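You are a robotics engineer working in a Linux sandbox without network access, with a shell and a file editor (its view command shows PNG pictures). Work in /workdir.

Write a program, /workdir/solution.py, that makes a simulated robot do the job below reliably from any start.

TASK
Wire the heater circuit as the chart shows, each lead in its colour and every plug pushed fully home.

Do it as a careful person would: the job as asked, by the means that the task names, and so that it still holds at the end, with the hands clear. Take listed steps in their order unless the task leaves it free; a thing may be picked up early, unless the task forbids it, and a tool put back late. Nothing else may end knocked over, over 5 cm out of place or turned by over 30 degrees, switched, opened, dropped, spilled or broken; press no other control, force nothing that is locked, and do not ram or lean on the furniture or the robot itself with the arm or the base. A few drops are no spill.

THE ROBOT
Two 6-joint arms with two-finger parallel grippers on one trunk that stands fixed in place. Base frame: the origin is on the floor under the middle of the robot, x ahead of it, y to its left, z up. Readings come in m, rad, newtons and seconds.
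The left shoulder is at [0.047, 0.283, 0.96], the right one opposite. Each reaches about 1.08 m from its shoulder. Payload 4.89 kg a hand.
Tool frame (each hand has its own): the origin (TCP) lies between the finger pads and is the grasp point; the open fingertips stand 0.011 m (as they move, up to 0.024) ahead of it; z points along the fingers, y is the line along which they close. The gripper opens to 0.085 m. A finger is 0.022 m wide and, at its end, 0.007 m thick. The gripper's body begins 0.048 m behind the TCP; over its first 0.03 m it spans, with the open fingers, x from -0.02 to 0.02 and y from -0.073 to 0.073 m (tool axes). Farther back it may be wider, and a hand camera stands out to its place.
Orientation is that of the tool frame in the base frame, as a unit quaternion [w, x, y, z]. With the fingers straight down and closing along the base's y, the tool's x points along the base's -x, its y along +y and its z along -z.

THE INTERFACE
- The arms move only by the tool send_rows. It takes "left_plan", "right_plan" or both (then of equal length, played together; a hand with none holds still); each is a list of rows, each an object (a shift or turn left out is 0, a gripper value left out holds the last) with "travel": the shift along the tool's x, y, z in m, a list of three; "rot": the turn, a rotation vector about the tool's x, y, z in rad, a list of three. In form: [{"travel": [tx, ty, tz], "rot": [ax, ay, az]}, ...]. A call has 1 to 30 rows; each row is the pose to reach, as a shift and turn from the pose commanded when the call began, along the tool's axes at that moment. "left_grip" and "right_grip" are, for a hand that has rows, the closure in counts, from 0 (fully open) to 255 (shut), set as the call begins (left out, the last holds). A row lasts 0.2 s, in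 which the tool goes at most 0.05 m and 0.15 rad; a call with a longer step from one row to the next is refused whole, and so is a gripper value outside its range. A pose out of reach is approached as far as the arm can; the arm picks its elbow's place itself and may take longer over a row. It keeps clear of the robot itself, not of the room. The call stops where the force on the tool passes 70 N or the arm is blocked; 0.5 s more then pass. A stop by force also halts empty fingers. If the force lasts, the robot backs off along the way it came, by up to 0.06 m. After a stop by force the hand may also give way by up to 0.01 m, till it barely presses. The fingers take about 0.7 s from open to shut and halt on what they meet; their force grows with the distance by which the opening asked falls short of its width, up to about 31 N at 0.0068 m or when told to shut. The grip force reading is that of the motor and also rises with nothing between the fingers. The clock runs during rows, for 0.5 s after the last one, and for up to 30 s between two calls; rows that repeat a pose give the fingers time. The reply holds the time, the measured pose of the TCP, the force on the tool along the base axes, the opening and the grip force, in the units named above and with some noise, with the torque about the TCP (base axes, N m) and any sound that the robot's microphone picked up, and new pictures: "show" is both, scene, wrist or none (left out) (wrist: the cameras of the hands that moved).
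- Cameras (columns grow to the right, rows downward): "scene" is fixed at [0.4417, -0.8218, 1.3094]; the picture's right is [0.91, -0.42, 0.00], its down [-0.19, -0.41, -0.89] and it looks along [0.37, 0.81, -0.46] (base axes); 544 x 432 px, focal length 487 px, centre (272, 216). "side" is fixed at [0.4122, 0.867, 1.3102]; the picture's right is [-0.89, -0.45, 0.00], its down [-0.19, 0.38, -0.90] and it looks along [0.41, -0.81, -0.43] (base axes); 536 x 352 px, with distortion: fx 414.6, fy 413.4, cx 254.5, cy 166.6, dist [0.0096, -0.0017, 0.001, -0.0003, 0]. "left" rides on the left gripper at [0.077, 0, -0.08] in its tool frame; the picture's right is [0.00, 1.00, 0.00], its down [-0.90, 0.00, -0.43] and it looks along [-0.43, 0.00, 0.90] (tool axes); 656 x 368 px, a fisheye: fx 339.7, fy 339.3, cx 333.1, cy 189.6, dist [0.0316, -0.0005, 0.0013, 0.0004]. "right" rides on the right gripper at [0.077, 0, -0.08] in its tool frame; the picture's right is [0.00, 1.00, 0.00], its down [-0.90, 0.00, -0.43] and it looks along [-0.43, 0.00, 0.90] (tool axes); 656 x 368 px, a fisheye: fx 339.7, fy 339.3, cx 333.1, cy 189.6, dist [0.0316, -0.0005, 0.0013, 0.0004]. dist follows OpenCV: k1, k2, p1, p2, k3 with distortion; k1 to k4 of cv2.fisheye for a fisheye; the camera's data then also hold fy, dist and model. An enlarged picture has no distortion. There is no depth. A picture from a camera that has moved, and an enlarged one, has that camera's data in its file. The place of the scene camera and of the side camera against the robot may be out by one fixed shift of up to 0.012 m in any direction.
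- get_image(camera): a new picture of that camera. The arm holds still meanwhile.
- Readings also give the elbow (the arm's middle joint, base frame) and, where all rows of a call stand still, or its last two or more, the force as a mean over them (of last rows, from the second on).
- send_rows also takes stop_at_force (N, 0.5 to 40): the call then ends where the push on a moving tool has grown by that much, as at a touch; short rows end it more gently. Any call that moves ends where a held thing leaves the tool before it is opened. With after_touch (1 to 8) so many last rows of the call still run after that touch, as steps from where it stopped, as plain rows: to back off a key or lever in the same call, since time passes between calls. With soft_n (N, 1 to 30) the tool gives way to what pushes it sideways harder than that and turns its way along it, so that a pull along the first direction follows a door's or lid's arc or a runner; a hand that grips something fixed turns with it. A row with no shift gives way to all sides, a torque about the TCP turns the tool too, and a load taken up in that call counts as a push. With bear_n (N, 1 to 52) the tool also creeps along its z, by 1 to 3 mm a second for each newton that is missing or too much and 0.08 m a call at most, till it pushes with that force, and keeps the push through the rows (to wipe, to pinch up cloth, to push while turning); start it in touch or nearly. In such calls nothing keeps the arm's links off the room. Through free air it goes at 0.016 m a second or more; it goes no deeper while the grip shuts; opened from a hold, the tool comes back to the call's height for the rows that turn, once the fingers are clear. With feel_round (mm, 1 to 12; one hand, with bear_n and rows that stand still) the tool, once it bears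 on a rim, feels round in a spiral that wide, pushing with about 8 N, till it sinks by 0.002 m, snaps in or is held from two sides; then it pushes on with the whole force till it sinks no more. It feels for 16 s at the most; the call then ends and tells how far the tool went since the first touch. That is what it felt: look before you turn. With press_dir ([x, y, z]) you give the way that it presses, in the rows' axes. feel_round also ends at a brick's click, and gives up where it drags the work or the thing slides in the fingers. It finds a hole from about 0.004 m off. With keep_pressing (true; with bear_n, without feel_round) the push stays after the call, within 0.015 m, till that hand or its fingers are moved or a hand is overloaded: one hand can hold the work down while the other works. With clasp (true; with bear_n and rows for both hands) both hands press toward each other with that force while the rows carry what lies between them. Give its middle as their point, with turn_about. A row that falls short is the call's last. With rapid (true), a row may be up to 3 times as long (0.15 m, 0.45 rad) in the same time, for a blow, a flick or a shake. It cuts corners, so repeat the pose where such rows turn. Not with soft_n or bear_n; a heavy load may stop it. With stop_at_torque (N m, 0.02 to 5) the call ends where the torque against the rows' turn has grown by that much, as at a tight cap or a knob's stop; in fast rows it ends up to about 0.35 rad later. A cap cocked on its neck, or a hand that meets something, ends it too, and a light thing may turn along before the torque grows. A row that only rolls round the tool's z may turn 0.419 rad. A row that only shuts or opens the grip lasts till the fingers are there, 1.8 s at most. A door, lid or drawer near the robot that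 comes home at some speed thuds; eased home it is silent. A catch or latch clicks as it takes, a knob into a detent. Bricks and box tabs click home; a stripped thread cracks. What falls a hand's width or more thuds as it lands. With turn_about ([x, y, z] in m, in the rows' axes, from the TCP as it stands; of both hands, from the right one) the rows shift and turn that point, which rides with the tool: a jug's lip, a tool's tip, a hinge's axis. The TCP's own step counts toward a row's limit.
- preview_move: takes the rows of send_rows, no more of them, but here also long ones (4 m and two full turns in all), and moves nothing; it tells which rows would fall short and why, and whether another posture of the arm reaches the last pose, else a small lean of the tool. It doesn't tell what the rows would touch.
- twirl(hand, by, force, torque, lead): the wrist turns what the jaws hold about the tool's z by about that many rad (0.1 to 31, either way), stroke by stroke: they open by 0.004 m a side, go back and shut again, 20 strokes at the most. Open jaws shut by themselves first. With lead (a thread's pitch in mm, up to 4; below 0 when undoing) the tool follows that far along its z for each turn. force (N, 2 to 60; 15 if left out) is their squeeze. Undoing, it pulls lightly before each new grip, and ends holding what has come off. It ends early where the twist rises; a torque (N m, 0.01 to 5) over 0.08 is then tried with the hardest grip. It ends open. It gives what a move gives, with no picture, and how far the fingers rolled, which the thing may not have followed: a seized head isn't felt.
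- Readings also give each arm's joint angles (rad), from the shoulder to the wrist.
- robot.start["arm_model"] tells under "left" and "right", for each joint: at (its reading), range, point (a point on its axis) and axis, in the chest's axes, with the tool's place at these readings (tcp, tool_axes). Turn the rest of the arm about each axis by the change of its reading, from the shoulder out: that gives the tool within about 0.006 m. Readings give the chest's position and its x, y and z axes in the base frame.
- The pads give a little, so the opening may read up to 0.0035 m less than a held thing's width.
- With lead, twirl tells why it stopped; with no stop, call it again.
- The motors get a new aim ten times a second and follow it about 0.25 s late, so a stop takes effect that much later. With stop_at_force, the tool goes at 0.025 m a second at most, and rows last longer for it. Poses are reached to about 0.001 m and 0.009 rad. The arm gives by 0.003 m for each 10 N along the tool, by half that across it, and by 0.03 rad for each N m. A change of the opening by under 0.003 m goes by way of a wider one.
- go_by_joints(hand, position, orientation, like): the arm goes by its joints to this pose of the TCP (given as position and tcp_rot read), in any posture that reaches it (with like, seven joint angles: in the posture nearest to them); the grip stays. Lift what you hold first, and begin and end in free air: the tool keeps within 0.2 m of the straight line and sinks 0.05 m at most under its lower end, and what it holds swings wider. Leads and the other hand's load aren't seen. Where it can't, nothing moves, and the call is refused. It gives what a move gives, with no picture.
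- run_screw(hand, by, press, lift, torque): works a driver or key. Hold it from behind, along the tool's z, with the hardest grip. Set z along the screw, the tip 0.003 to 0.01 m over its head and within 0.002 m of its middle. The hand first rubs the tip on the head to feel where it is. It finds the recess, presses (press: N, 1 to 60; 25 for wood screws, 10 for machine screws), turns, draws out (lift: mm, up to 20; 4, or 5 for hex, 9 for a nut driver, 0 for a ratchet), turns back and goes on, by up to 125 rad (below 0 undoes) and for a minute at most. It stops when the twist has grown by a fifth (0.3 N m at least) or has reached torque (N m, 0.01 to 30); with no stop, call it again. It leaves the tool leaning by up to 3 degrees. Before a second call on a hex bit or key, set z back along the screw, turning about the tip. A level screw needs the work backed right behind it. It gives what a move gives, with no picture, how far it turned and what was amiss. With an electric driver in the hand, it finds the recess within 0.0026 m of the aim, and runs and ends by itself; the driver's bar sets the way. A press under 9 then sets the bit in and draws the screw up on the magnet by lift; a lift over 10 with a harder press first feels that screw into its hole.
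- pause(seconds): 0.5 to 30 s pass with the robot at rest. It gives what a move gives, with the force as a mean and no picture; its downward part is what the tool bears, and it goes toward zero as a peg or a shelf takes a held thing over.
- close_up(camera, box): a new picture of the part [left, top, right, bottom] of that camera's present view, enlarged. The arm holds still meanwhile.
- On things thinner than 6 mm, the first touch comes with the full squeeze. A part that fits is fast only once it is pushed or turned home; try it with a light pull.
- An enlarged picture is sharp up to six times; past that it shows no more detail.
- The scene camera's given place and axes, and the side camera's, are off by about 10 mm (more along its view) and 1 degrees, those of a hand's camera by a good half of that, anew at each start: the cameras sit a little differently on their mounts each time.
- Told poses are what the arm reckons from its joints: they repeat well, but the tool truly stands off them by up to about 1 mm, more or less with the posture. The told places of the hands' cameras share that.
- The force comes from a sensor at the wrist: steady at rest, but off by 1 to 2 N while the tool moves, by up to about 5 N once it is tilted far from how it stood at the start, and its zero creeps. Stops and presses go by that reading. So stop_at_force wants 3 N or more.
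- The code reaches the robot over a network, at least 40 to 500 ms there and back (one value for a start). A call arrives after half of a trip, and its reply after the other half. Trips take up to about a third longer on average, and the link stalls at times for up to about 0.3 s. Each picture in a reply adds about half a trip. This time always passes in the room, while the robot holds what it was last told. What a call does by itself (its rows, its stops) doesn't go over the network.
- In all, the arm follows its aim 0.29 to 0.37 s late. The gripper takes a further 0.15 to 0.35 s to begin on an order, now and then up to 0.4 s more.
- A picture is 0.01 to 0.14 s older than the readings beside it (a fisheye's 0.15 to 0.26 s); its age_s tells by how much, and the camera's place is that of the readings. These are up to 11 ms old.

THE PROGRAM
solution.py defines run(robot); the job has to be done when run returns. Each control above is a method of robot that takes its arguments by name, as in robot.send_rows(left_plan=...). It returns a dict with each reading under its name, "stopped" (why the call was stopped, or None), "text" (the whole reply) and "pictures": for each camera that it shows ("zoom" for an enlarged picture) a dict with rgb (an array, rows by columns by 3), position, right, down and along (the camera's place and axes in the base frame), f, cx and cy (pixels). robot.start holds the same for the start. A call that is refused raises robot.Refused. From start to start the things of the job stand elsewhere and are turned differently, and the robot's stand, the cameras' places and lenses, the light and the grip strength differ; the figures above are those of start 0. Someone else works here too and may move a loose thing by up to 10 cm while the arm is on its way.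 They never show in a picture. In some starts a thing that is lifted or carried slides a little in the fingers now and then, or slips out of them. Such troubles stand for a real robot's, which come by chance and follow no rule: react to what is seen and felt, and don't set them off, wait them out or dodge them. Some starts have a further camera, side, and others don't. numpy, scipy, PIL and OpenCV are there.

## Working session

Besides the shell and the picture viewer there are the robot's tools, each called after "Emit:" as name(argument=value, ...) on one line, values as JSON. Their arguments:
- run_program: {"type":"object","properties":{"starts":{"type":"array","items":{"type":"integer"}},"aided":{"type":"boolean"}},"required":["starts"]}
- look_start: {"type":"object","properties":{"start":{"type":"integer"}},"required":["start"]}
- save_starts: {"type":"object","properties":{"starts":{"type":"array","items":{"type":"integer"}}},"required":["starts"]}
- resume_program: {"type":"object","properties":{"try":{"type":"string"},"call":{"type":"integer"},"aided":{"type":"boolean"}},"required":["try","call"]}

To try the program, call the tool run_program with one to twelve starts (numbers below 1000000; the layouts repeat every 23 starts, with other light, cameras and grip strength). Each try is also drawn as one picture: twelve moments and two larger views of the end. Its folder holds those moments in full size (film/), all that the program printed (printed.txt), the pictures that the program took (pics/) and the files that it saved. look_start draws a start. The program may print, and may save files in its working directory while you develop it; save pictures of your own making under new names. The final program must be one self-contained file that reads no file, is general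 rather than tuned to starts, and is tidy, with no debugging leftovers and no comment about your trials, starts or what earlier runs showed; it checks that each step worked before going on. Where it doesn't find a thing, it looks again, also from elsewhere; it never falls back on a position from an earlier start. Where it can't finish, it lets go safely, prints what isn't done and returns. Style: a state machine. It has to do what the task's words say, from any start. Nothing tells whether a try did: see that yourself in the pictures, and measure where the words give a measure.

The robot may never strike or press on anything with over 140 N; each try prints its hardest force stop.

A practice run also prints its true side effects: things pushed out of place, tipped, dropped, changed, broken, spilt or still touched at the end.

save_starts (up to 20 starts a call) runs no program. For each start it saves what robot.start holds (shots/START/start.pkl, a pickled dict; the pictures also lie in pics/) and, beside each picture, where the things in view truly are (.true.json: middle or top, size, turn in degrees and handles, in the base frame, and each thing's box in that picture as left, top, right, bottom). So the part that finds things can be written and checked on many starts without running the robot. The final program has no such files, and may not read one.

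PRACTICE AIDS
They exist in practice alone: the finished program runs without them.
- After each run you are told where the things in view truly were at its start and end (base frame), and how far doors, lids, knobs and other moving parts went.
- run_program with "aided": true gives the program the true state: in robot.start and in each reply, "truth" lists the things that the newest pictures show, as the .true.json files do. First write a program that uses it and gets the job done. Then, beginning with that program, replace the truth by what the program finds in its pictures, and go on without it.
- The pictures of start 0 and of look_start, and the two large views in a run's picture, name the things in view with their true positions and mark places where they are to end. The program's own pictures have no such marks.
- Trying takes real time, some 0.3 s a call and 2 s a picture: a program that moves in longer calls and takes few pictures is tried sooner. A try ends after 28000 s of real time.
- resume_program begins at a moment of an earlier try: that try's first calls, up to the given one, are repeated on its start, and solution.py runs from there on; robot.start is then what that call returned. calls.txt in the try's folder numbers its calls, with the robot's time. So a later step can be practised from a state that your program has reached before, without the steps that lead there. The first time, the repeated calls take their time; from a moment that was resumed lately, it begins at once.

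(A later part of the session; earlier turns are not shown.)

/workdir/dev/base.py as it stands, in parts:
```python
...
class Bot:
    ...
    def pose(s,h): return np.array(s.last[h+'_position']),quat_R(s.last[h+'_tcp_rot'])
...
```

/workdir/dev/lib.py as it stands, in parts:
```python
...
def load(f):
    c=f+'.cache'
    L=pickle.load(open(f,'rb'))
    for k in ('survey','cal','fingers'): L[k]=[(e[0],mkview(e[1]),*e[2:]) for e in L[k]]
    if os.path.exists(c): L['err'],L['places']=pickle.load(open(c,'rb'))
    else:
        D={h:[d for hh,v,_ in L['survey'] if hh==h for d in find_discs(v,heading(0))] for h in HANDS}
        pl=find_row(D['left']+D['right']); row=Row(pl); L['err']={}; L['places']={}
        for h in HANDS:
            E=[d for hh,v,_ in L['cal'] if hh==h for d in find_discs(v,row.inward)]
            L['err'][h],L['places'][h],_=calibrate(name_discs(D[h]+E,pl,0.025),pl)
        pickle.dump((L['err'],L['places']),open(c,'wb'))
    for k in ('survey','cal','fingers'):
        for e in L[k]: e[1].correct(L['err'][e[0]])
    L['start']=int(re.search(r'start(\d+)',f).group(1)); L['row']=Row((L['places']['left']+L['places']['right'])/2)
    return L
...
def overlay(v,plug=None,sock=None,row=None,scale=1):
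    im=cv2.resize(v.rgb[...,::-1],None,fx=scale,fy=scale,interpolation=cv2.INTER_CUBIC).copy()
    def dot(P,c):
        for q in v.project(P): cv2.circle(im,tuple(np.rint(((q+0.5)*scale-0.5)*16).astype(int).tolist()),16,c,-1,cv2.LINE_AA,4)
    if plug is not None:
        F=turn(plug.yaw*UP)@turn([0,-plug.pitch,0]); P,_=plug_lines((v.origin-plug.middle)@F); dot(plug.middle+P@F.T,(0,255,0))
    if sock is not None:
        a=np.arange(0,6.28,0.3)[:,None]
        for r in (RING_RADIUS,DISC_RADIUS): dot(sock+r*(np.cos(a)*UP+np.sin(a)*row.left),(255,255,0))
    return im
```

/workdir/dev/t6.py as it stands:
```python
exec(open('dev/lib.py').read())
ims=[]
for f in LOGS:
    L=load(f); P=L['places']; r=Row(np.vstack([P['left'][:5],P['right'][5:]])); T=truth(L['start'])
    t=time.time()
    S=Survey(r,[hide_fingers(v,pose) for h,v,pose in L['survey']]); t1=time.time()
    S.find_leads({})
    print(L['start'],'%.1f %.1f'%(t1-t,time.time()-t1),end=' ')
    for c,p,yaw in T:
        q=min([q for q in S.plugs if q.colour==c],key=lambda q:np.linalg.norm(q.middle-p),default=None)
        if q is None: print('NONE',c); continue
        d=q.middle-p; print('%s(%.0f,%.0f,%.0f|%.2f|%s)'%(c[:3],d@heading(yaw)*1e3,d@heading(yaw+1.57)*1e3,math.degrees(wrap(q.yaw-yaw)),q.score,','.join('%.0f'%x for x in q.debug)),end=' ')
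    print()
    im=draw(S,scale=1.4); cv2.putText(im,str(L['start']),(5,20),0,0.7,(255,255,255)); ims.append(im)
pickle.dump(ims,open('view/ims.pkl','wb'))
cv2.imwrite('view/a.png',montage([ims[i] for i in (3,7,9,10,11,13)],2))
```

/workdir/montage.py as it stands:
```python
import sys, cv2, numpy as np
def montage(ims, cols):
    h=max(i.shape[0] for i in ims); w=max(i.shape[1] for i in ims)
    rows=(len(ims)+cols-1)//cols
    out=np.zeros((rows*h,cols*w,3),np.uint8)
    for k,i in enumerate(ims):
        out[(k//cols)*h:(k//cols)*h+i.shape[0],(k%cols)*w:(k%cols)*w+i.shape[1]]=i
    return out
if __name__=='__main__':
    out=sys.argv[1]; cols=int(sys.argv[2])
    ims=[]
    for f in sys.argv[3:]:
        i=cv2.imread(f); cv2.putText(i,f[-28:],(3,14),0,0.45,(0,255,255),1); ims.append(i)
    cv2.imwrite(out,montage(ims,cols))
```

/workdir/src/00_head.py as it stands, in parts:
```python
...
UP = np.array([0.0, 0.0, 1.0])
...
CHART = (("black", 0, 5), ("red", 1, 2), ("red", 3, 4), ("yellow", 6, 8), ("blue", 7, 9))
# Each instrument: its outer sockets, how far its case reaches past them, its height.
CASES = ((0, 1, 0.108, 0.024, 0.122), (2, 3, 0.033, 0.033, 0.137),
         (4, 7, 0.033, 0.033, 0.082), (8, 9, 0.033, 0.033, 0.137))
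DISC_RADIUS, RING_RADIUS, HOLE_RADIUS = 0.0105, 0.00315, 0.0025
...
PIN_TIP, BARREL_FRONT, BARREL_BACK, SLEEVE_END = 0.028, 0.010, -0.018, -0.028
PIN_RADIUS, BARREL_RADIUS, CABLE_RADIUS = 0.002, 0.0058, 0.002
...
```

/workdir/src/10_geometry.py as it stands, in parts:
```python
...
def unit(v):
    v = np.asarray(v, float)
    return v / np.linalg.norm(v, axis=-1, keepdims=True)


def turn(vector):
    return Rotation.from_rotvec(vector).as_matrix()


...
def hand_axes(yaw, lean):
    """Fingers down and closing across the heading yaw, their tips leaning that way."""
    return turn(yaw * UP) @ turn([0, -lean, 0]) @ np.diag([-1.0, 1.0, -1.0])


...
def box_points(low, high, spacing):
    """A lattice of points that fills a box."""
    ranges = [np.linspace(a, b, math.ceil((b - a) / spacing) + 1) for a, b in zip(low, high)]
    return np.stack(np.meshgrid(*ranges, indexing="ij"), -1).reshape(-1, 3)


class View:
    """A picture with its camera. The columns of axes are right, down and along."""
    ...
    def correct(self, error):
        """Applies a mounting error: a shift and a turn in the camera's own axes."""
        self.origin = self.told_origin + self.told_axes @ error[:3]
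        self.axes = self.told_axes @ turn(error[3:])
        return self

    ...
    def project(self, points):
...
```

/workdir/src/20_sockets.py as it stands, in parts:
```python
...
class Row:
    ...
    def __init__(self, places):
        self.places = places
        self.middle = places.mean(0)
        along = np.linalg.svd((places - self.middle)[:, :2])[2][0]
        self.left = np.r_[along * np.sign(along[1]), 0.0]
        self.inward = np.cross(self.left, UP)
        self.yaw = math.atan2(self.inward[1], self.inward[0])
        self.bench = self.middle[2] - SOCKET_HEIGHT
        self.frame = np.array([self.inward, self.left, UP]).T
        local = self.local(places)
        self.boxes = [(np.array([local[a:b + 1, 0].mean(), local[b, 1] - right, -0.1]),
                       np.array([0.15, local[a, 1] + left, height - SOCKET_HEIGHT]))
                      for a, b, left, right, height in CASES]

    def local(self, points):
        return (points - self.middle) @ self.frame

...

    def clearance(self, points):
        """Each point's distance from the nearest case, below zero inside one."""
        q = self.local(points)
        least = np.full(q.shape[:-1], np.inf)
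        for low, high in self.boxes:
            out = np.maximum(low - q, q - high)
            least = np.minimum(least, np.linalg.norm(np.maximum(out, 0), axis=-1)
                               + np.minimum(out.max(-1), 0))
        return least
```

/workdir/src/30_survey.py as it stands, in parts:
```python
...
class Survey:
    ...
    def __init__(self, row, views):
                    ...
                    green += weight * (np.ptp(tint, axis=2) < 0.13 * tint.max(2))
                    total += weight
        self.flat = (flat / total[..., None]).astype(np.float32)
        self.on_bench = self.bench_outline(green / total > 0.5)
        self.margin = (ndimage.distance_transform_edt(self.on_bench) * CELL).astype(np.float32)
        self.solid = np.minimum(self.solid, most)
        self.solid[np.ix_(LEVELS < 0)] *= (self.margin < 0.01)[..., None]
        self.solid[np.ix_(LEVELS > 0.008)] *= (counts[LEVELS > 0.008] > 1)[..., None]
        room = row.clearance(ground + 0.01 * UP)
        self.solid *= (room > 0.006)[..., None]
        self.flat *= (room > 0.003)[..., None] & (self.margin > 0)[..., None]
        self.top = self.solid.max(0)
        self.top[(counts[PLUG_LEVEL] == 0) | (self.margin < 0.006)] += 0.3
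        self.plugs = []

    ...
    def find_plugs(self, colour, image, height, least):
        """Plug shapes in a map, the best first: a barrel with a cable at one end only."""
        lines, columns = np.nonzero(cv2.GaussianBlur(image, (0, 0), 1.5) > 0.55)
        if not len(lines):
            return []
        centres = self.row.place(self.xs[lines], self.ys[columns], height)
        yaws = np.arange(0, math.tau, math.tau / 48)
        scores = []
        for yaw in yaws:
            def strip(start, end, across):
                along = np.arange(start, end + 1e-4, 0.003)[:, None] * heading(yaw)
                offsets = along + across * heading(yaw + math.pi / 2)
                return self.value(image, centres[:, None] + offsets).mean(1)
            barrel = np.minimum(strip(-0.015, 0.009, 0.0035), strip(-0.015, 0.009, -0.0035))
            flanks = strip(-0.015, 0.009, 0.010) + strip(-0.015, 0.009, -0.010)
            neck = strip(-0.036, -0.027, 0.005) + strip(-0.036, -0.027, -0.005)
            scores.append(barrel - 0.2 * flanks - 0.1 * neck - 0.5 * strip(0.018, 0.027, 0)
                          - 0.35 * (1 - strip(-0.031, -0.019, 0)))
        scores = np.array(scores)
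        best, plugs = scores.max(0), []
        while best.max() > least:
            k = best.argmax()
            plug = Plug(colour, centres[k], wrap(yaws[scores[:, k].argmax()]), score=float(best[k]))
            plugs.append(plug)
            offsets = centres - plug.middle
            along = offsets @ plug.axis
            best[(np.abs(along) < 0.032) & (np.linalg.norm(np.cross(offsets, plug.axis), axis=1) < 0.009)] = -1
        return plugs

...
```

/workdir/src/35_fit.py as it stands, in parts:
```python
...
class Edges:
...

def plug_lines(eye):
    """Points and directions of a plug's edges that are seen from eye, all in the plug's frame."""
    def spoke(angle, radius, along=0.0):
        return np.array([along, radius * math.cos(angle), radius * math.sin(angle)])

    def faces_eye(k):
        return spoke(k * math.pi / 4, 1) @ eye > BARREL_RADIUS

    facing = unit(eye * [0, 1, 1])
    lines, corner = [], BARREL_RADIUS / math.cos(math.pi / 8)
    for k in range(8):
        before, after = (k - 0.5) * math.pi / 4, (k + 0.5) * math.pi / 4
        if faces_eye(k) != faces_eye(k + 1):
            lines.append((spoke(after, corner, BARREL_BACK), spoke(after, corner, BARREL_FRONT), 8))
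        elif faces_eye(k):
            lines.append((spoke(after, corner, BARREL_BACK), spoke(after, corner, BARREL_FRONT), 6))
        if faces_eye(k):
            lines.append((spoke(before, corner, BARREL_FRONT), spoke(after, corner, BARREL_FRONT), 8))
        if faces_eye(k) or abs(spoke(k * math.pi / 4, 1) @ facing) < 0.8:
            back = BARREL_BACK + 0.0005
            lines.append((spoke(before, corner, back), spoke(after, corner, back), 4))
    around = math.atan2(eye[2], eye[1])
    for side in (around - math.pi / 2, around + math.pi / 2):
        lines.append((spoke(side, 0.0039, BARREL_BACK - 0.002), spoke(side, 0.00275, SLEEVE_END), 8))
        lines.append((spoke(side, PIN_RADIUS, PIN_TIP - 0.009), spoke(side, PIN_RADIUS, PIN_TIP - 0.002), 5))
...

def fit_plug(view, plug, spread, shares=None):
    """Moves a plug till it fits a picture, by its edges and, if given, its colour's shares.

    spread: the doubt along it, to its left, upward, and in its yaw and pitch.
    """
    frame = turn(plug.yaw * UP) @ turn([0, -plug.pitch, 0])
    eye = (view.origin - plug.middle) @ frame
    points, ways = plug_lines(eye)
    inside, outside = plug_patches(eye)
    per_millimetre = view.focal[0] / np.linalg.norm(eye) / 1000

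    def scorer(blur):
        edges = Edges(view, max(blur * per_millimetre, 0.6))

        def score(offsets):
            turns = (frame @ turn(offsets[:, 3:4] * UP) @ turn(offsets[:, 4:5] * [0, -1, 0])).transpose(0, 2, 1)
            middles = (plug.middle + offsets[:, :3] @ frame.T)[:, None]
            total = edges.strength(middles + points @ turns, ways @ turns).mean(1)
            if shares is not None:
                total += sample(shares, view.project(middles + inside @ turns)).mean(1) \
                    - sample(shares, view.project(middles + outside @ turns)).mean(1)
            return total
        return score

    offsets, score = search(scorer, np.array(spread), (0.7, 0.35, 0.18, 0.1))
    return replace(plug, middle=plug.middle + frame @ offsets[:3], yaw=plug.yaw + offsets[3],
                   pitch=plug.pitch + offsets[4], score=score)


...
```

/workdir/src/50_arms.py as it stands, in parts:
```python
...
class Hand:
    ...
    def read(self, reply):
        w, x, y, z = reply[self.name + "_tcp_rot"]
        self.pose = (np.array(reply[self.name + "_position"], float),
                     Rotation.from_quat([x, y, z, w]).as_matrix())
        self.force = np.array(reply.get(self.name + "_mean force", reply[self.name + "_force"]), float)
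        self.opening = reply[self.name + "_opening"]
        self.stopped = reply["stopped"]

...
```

View /workdir/view/a.png

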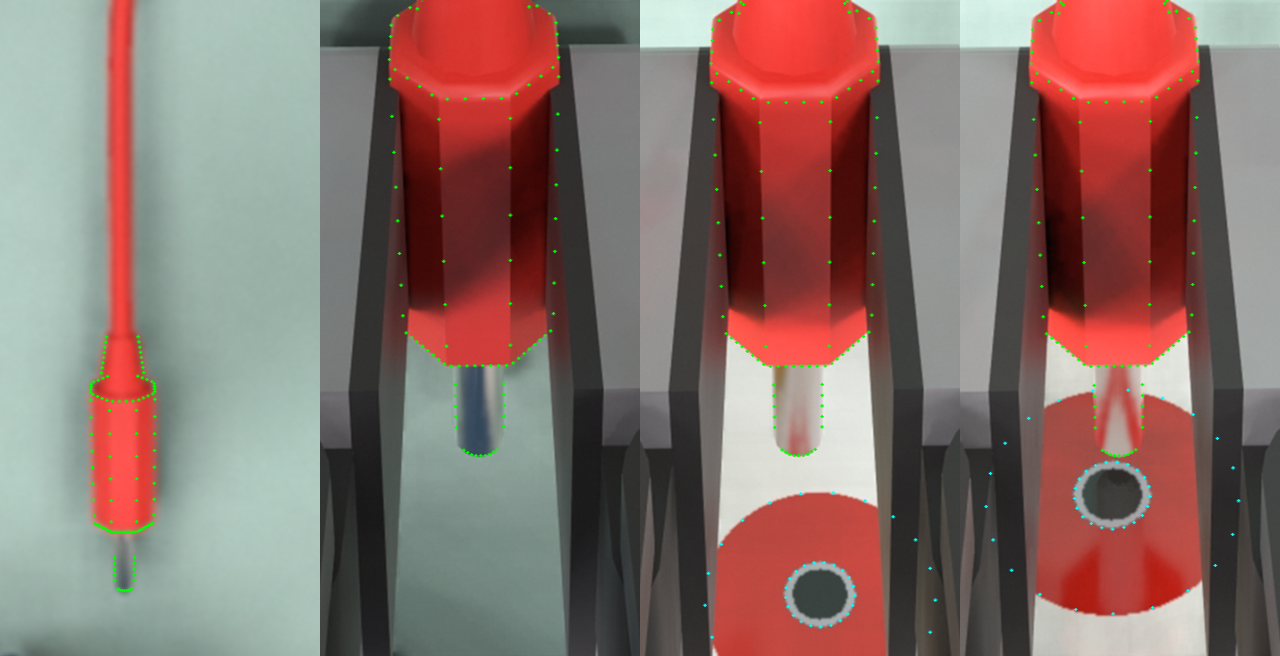

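```bash
cd /workdir && python3 - <<'EOF'
s=open('src/35_fit.py').read()
s=s.replace('''def plug_lines(eye):''','''def plug_lines(eye, held):''')
s=s.replace('''        if faces_eye(k) != faces_eye(k + 1):
            lines.append((spoke(after, corner, BARREL_BACK), spoke(after, corner, BARREL_FRONT), 8))
        elif faces_eye(k):
            lines.append((spoke(after, corner, BARREL_BACK), spoke(after, corner, BARREL_FRONT), 6))
''','''        if faces_eye(k) + faces_eye(k + 1) > held:
            lines.append((spoke(after, corner, BARREL_BACK), spoke(after, corner, BARREL_FRONT), 7))
''').replace("return spoke(k * math.pi / 4, 1) @ eye > BARREL_RADIUS","return int(spoke(k * math.pi / 4, 1) @ eye > BARREL_RADIUS)")
s=s.replace('''    """Points and directions of a plug's edges that are seen from eye, all in the plug's frame."""
''','''    """Points and directions of a plug's edges that are seen from eye, all in the plug's frame.

    The pads hide the barrel's sides while it is held.
    """
''')
s=s.replace("def fit_plug(view, plug, spread, shares=None):","def fit_plug(view, plug, spread, shares=None, held=False):").replace("plug_lines(eye)\n","plug_lines(eye, held)\n")
open('src/35_fit.py','w').write(s)
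s=open('dev/lib.py').read().replace("plug_lines((v.origin-plug.middle)@F)","plug_lines((v.origin-plug.middle)@F,False)")
open('dev/lib.py','w').write(s)

s=open('src/00_head.py').read()
s=s.replace('''# Each instrument: its outer sockets, how far its case reaches past them, its height.
CASES = ((0, 1, 0.108, 0.024, 0.122), (2, 3, 0.033, 0.033, 0.137),
         (4, 7, 0.033, 0.033, 0.082), (8, 9, 0.033, 0.033, 0.137))''','''# The cases and the heater's block: the outer sockets under each, how far it reaches past
# them to the left and right, how far it stands back from the panel, and its height.
CASES = ((0, 1, 0.108, 0.024, 0.0, 0.122), (2, 3, 0.033, 0.033, 0.0, 0.137),
         (4, 7, 0.033, 0.033, 0.0, 0.082), (4, 7, -0.01, -0.01, 0.015, 0.17),
         (8, 9, 0.033, 0.033, 0.0, 0.137))''')
open('src/00_head.py','w').write(s)
s=open('src/20_sockets.py').read()
s=s.replace("np.array([local[a:b + 1, 0].mean(), local[b, 1] - right, -0.1])","np.array([local[a:b + 1, 0].mean() + back, local[b, 1] - right, -0.1])").replace("for a, b, left, right, height in CASES","for a, b, left, right, back, height in CASES")
s=s.replace('''    def clearance(self, points):''','''    def behind_panels(self, points, margin):
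        """Whether points lie in or between the cases, or within a margin of them."""
        q = self.local(points)
        return (q[..., 0] > -margin) & (q[..., 1] < self.boxes[0][1][1] + margin) \\
            & (q[..., 1] > self.boxes[-1][0][1] - margin)

    def clearance(self, points):''')
open('src/20_sockets.py','w').write(s)
s=open('src/30_survey.py').read()
s=s.replace('''        room = row.clearance(ground + 0.01 * UP)
        self.solid *= (room > 0.006)[..., None]
        self.flat *= (room > 0.003)[..., None] & (self.margin > 0)[..., None]
''','''        self.solid *= ~row.behind_panels(ground, 0.008)[..., None]
        self.flat *= (~row.behind_panels(ground, 0.005) & (self.margin > 0))[..., None]
''')
s=s.replace("strip(-0.015, 0.009,","strip(-0.016, 0.008,").replace("strip(0.018, 0.027, 0)","strip(0.016, 0.026, 0)")
open('src/30_survey.py','w').write(s)
EOF
python3 dev/t6.py | sed 's/|[0-9,]*)/)/g'
```

```text
11 2.2 0.6 red(5,2,3|0.64) red(5,1,3|0.66) red(3,0,2|0.78) red(1,1,2|0.78) bla(1,-0,-4|0.68) bla(-0,-0,-2|0.82) yel(2,-2,-4|0.81) yel(0,-2,-4|0.87) blu(1,-0,2|0.78) blu(0,-0,3|0.79) 
17 2.1 0.6 red(4,-0,-3|0.82) red(4,-1,-3|0.83) red(2,-1,-3|0.79) red(4,-1,4|0.74) bla(2,-1,-5|0.77) bla(-2,-0,2|0.58) yel(4,-0,3|0.71) yel(2,-1,3|0.75) blu(1,-1,1|0.71) blu(1,-1,1|0.81) 
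1 2.0 0.6 red(1,2,-2|0.72) red(2,1,-2|0.79) red(2,1,4|0.81) red(2,1,4|0.79) bla(2,-0,1|0.82) bla(2,-1,1|0.80) yel(1,-1,-2|0.88) yel(1,-0,-2|0.88) blu(3,0,1|0.86) blu(1,1,2|0.87) 
10 2.2 0.6 red(4,1,-2|0.73) red(6,1,-2|0.75) red(2,0,-4|0.81) red(3,0,3|0.83) bla(3,1,3|0.73) bla(-1,-0,3|0.60) yel(1,0,0|0.87) yel(-1,1,0|0.87) blu(0,0,0|0.79) blu(1,0,0|0.81) 
13 1.9 0.7 red(3,1,-1|0.85) red(3,0,-1|0.88) red(2,-0,-2|0.85) red(3,-1,-2|0.82) bla(1,-0,-4|0.70) bla(1,-1,-4|0.80) yel(1,-1,-2|0.85) yel(2,-1,-2|0.84) blu(2,0,0|0.84) blu(-2,-1,0|0.91) 
14 1.9 0.6 red(2,-2,-2|0.72) red(-1,-1,-2|0.80) red(-3,-2,0|0.77) red(-1,-1,0|0.79) bla(-1,-2,-4|0.62) bla(1,0,-4|0.83) yel(2,2,-1|0.83) yel(1,1,-1|0.82) blu(1,1,0|0.72) blu(3,-0,0|0.75) 
16 1.9 0.7 red(3,2,4|0.81) red(2,2,4|0.83) red(1,0,-2|0.81) red(2,0,5|0.69) bla(1,-0,4|0.76) bla(-1,-0,-4|0.79) yel(2,0,2|0.83) yel(1,-0,1|0.87) blu(0,1,-2|0.78) blu(2,-0,-1|0.91) 
19 2.2 0.6 red(0,2,3|0.81) red(1,1,3|0.83) red(2,1,3|0.79) red(1,1,3|0.78) bla(1,-0,-1|0.78) bla(-0,-0,-2|0.67) yel(3,0,-1|0.88) yel(4,0,-1|0.91) blu(4,0,2|0.79) blu(4,-0,-5|0.82) 
2 1.9 0.6 red(3,1,3|0.67) red(4,1,3|0.79) red(-0,-1,0|0.73) red(2,-0,2|0.62) bla(0,0,1|0.68) bla(-3,1,3|0.75) yel(-3,-0,1|0.74) yel(-3,1,1|0.86) blu(-0,0,-2|0.78) blu(-2,0,-1|0.85) 
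21 1.9 0.6 red(3,0,-2|0.76) red(-3,-0,-2|0.83) red(-1,0,-4|0.85) red(-1,2,2|0.83) bla(-0,1,-4|0.81) bla(0,0,-4|0.61) yel(1,0,0|0.86) yel(1,0,1|0.81) blu(4,2,0|0.80) blu(1,1,0|0.77) 
3 1.8 0.6 red(2,0,-1|0.81) red(1,1,-1|0.79) red(2,0,0|0.81) red(1,0,0|0.69) bla(3,0,-1|0.77) bla(-0,-0,-2|0.71) yel(3,0,-0|0.78) yel(2,-0,-0|0.67) blu(2,1,1|0.80) blu(0,0,1|0.73) 
4 1.9 0.6 red(4,-1,-1|0.72) red(1,-1,-1|0.79) red(2,-1,1|0.77) red(-0,-1,1|0.65) bla(-1,1,3|0.72) bla(-2,0,-3|0.78) yel(-1,1,-1|0.82) yel(2,0,-1|0.86) blu(2,1,2|0.73) blu(-1,1,-4|0.71) 
7 1.9 0.6 red(1,3,4|0.78) red(-1,3,4|0.81) red(1,3,-1|0.79) red(-0,2,-1|0.84) bla(5,2,5|0.66) bla(0,-1,-2|0.76) yel(-2,-2,-1|0.89) yel(-1,-2,-1|0.90) blu(1,0,2|0.83) blu(-2,-1,-0|0.83) 
8 1.8 0.6 red(-0,-1,2|0.85) red(1,-1,2|0.86) red(-1,-1,2|0.84) red(3,-1,2|0.80) bla(-3,0,-1|0.71) bla(-3,1,-1|0.81) yel(-1,-0,-1|0.83) yel(-1,-0,-1|0.92) blu(2,1,3|0.74) blu(0,2,-2|0.68) 
```

```bash
cd /workdir && cat > src/40_gripper.py <<'EOF'
# ---------------------------------------------------------------- the gripper's shape

FINGER_TIP, FINGER_HALF_WIDTH, FINGER_THICKNESS = 0.024, 0.011, 0.013
WIDE, NARROW, SHUT = 0.085, 0.023, 0.0
GRIP_AT = -0.007

# Boxes in the tool frame around the nearly shut gripper: fingers, links, body and camera.
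GRIPPER = np.concatenate([box_points(low, high, 0.012) for low, high in (
    ([-0.011, -0.025, -0.012], [0.011, 0.025, 0.024]), ([-0.014, -0.042, -0.035], [0.014, 0.042, -0.012]),
    ([-0.020, -0.058, -0.055], [0.020, 0.058, -0.035]), ([-0.020, -0.068, -0.100], [0.020, 0.068, -0.055]),
    ([-0.036, -0.036, -0.170], [0.036, 0.036, -0.100]), ([-0.055, -0.016, -0.120], [-0.030, 0.016, -0.082]),
    ([0.064, -0.014, -0.110], [0.100, 0.014, -0.074]))])


def tip_depth(lean):
    """How far the fingers' lowest corner lies under the TCP."""
    return FINGER_TIP * math.cos(lean) + FINGER_HALF_WIDTH * abs(math.sin(lean))


def hide_fingers(view):
    """Marks in view.clear what the wide open fingers leave of the picture."""
    place, axes = view.tool
    view.clear = np.ones(view.rgb.shape[:2], np.uint8)
    for low, high in (([-0.013, 0.040, -0.035], [0.013, 0.053, 0.009]),
                      ([-0.013, 0.045, -0.035], [0.013, 0.060, 0.002]),
                      ([-0.021, 0.025, -0.070], [0.021, 0.085, -0.024])):
        for side in (1, -1):
            points = place + box_points(low, high, 0.01) * [1, side, 1] @ axes.T
            cv2.fillConvexPoly(view.clear, cv2.convexHull(view.project(points).astype(np.int32)), 0)
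    return view


EOF
cat > src/50_arms.py <<'EOF'
# ---------------------------------------------------------------- arms

class Arm:
    """An arm's joints, to tell beforehand which poses it reaches."""

    def __init__(self, start, name):
        model = start["arm_model"][name]
        chest, axes = np.array(start["chest position"]), np.array(start["chest axes"])
        used = np.any(model["axis"], axis=1)
        self.angles, self.limits = np.array(model["at"])[used], np.array(model["range"])[used]
        self.points = chest + np.array(model["point"])[used] @ axes
        self.ways = unit(np.array(model["axis"])[used] @ axes)
        self.tool = chest + np.array(model["tcp"]) @ axes, (np.array(model["tool_axes"]) @ axes).T

    def forward(self, angles):
        """The tool's pose, and how each joint shifts and turns it."""
        shift, rotation, points, ways = np.zeros(3), np.eye(3), [], []
        for point, way, step in zip(self.points, self.ways, turn(self.ways * (angles - self.angles)[:, None])):
            points.append(shift + rotation @ point)
            ways.append(rotation @ way)
            rotation = rotation @ step
            shift = points[-1] - rotation @ point
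        place = shift + rotation @ self.tool[0]
        return place, rotation @ self.tool[1], np.c_[np.cross(ways, place - np.array(points)), ways].T

    def reaches(self, place, yaw, lean):
        """Whether the pose lies well inside all joints' ranges; yaw counts full turns of the wrist."""
        goal, angles = hand_axes(yaw, lean), self.angles.copy()
        angles[-1] += (yaw - math.atan2(-self.tool[1][0, 1], self.tool[1][1, 1])) * np.sign(self.ways[-1, 2])
        for _ in range(25):
            at, axes, slopes = self.forward(angles)
            error = np.r_[place - at, Rotation.from_matrix(goal @ axes.T).as_rotvec()]
            if np.linalg.norm(error) < 1e-3:
                return bool(np.all(np.abs(angles - self.limits.mean(1)) < np.ptp(self.limits, axis=1) / 2 - 0.06)
                            and np.linalg.svd(slopes)[1][-1] > 0.035)
            step = np.linalg.lstsq(slopes, error, rcond=None)[0]
            angles += step / max(1, np.abs(step).max() / 0.3)
        return False


class Hand:
    """One arm with its gripper and camera. Poses are (place, axes) of the tool."""

    def __init__(self, robot, name):
        self.robot, self.name = robot, name
        self.arm = Arm(robot.start, name)
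        self.read(robot.start)
        self.aim = place, axes = self.pose
        self.lens = View(robot.start["pictures"][name])
        self.told_mount = (self.lens.told_origin - place) @ axes, axes.T @ self.lens.told_axes
        self.camera_error = np.zeros(6)

    def read(self, reply):
        w, x, y, z = reply[self.name + "_tcp_rot"]
        self.pose = (np.array(reply[self.name + "_position"], float),
                     Rotation.from_quat([x, y, z, w]).as_matrix())
        self.force = np.array(reply.get(self.name + "_mean force", reply[self.name + "_force"]), float)
        self.opening = reply[self.name + "_opening"]

    @property
    def mount(self):
        """The camera's true place and axes in the tool frame."""
        place, axes = self.told_mount
        return place + axes @ self.camera_error[:3], axes @ turn(self.camera_error[3:])

    def rows(self, path, step=0.04, swing=0.11):
        """The poses, a row apart, that lead from the present aim through a path."""
        poses, (place, axes) = [], self.aim
        for goal, goal_axes in path:
            rotation = Rotation.from_matrix(axes.T @ goal_axes).as_rotvec()
            count = max(1, math.ceil(max(np.linalg.norm(goal - place) / step,
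                                         np.linalg.norm(rotation) / swing)))
            poses += [(place + (goal - place) * k / count, axes @ turn(rotation * k / count))
                      for k in range(1, count + 1)]
            place, axes = np.array(goal, float), goal_axes
        return poses

    def plan(self, poses):
        place, axes = self.aim
        return [{"travel": ((p - place) @ axes).tolist(),
                 "rot": Rotation.from_matrix(axes.T @ a).as_rotvec().tolist()} for p, a in poses]

    def go(self, *path, step=0.04, **options):
        """Follows a path of poses; True if nothing stopped it."""
        return play({self: self.rows(path, step)}, **options)

    def shift(self, by, **options):
        return self.go((self.aim[0] + by, self.aim[1]), **options)

    def grip(self, opening):
        return self.go(self.aim, opening=opening, rest=4)

    def look(self, points=None):
        """A picture taken at rest in free air: the whole view, or enlarged around some points."""
        for _ in range(4):
            if points is None:
                view = View(self.robot.get_image(camera=self.name)["pictures"][self.name])
            else:
                view = View(self.robot.close_up(camera=self.name, box=self.box(points))["pictures"]["zoom"])
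            axes = view.told_axes @ self.told_mount[1].T
            view.tool = view.told_origin - axes @ self.told_mount[0], axes
            moved = np.linalg.norm(view.tool[0] - self.pose[0])
            self.pose = self.aim = view.tool
            if moved < 0.0012:
                break
        return view.correct(self.camera_error)

    def box(self, points):
        """The square of the camera's view that holds these points."""
        (place, axes), (offset, camera) = self.pose, self.mount
        self.lens.origin, self.lens.axes = place + axes @ offset, axes @ camera
        pixels = self.lens.project(points)
        half = int(np.clip(np.ptp(pixels, axis=0).max() / 2 + 8, 55, self.lens.size[1] // 2))
        middle = np.clip((pixels.min(0) + pixels.max(0)) / 2, half, self.lens.size - half).astype(int)
        return [*(middle - half).tolist(), *(middle + half).tolist()]

    def pose_to_see(self, point, way, distance, roll=0.0):
        """The pose that puts the camera at a distance from a point, looking at it this way."""
        place, axes = self.mount
        right = unit(np.cross(UP, way))
        camera = np.array([right, np.cross(way, right), way]).T @ turn([0, 0, roll]) @ turn([-0.1, 0, 0])
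        tool = camera @ axes.T
        return point - distance * way - tool @ place, tool


def play(moves, opening=None, rest=2, **options):
    """Plays rows of poses on one hand or both; True if nothing stopped them."""
    count = max(len(poses) for poses in moves.values()) + rest
    robot = next(iter(moves)).robot
    for first in range(0, count, 30):
        call, ends = dict(options), {}
        for hand, poses in moves.items():
            part = (poses + poses[-1:] * count)[first:min(first + 30, count)]
            call[hand.name + "_plan"], ends[hand] = hand.plan(part), part[-1]
            if opening is not None:
                call[hand.name + "_grip"] = round(255 * (1 - opening / WIDE))
        reply = robot.send_rows(**call)
        for hand in moves:
            hand.read(reply)
            hand.aim = hand.pose if reply["stopped"] else ends[hand]
        if reply["stopped"]:
            return False
    return True


EOF
sed -i 's/hide_fingers(v,pose)/hide_fingers(v)/' dev/t6.py
python3 - <<'EOF'
s=open('/workdir/dev/lib.py').read()
s=s.replace("for e in L[k]: e[1].correct(L['err'][e[0]])","for e in L[k]: e[1].correct(L['err'][e[0]]); e[1].tool=e[2]")
open('/workdir/dev/lib.py','w').write(s)
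EOF
cat > dev/t12.py <<'EOF'
exec(open('dev/lib.py').read())
for st in (2,5):
  s=pickle.load(open(f'shots/{st}/start.pkl','rb')); a=Arm(s,'left'); print(s['chest position'],s['chest axes'],s['left_tcp_rot'],s['arm_model']['left']['tool_axes'])
O=pickle.load(open('runs/004_start2/log.pkl','rb')); s=pickle.load(open(f'shots/2/start.pkl','rb')); a=Arm(s,'left')
for o in O[:8:2]:
    q=np.array(o[3]['left_joint angles'])[[0,1,3,4,5,6]]; p,A,J=a.forward(q); print(q,(p-o[3]['left_position'])*1e3,np.linalg.svd(J)[1][-1])
t=time.time()
for lean in (0,0.17,0.26,0.35,0.44):
    print(lean,[(y,round(max([x for x in np.arange(0.7,1.1,0.01) if a.reaches(np.array([x,y,0.806]),0,lean)],default=0),2).item()) for y in (0.4,0.2,0.1,0,-0.05,-0.1,-0.2)])
print(time.time()-t)
for yaw in np.arange(-3.5,3.6,0.5): print(yaw,[(y,round(float(max([x for x in np.arange(0.6,1.1,0.02) if a.reaches(np.array([x,y,0.766]),yaw,0.17)],default=0)),2)) for y in (0.5,0.3,0.1,-0.1)])
EOF
python3 dev/t12.py
```

```text
[0.0001, -0.0002, 0.96] [[1.0, -0.0004, 0.0], [0.0004, 1.0, 0.0], [0.0, 0.0, 1.0]] [0.0, 0.001, 1.0, 0.0] [[-1.0, 0.0006, -0.0003], [0.0006, 1.0, -0.0002], [0.0003, -0.0002, -1.0]]
[0.0, 0.0001, 0.96] [[1.0, -0.0004, 0.0], [0.0004, 1.0, 0.0], [0.0, 0.0, 1.0]] [0.0, 0.002, 1.0, -0.001] [[-1.0, 0.0023, -0.0001], [0.0023, 1.0, -0.0016], [0.0001, -0.0016, -1.0]]
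[-0.122  0.702  1.442  2.274  1.461 -0.688] [-0.1308 -0.4205 -0.43  ] 0.20352351299664168
[-0.12   0.817  1.475  2.423  1.461 -0.695] [ 0.5236 -0.8335 -0.2681] 0.20760797181435467
[-0.12   0.757  1.461  2.349  1.461 -0.686] [ 0.151  -1.0936  0.8591] 0.20580517948381002
[0.168 0.791 1.414 2.367 1.599 0.164] [ 0.1675 -0.2197 -0.9451] 0.20010699134926907
0 [(0.4, 0.97), (0.2, 0.95), (0.1, 0.92), (0, 0.87), (-0.05, 0.84), (-0.1, 0.81), (-0.2, 0.73)]
0.17 [(0.4, 1.01), (0.2, 0.99), (0.1, 0.96), (0, 0.91), (-0.05, 0.89), (-0.1, 0.85), (-0.2, 0.77)]
0.26 [(0.4, 1.03), (0.2, 1.01), (0.1, 0.98), (0, 0.93), (-0.05, 0.91), (-0.1, 0.87), (-0.2, 0.8)]
0.35 [(0.4, 1.05), (0.2, 1.03), (0.1, 1.0), (0, 0.95), (-0.05, 0.93), (-0.1, 0.89), (-0.2, 0.81)]
0.44 [(0.4, 1.07), (0.2, 1.04), (0.1, 1.01), (0, 0.97), (-0.05, 0.94), (-0.1, 0.91), (-0.2, 0.83)]
3.0062952041625977
-3.5 [(0.5, 0.0), (0.3, 0.0), (0.1, 0.0), (-0.1, 0.7)]
-3.0 [(0.5, 0.0), (0.3, 0.0), (0.1, 0.88), (-0.1, 0.78)]
-2.5 [(0.5, 0.92), (0.3, 0.94), (0.1, 0.88), (-0.1, 0.8)]
-2.0 [(0.5, 0.94), (0.3, 0.96), (0.1, 0.9), (-0.1, 0.82)]
-1.5 [(0.5, 0.96), (0.3, 0.98), (0.1, 0.94), (-0.1, 0.84)]
-1.0 [(0.5, 0.98), (0.3, 0.98), (0.1, 0.94), (-0.1, 0.86)]
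-0.5 [(0.5, 1.0), (0.3, 1.0), (0.1, 0.96), (-0.1, 0.86)]
0.0 [(0.5, 1.0), (0.3, 1.0), (0.1, 0.96), (-0.1, 0.86)]
0.5 [(0.5, 1.0), (0.3, 1.0), (0.1, 0.94), (-0.1, 0.84)]
1.0 [(0.5, 1.0), (0.3, 0.98), (0.1, 0.92), (-0.1, 0.8)]
1.5 [(0.5, 0.98), (0.3, 0.96), (0.1, 0.9), (-0.1, 0.78)]
2.0 [(0.5, 0.96), (0.3, 0.94), (0.1, 0.88), (-0.1, 0.76)]
2.5 [(0.5, 0.94), (0.3, 0.92), (0.1, 0.86), (-0.1, 0.76)]
3.0 [(0.5, 0.92), (0.3, 0.92), (0.1, 0.0), (-0.1, 0.0)]
3.5 [(0.5, 0.0), (0.3, 0.0), (0.1, 0.0), (-0.1, 0.0)]
```

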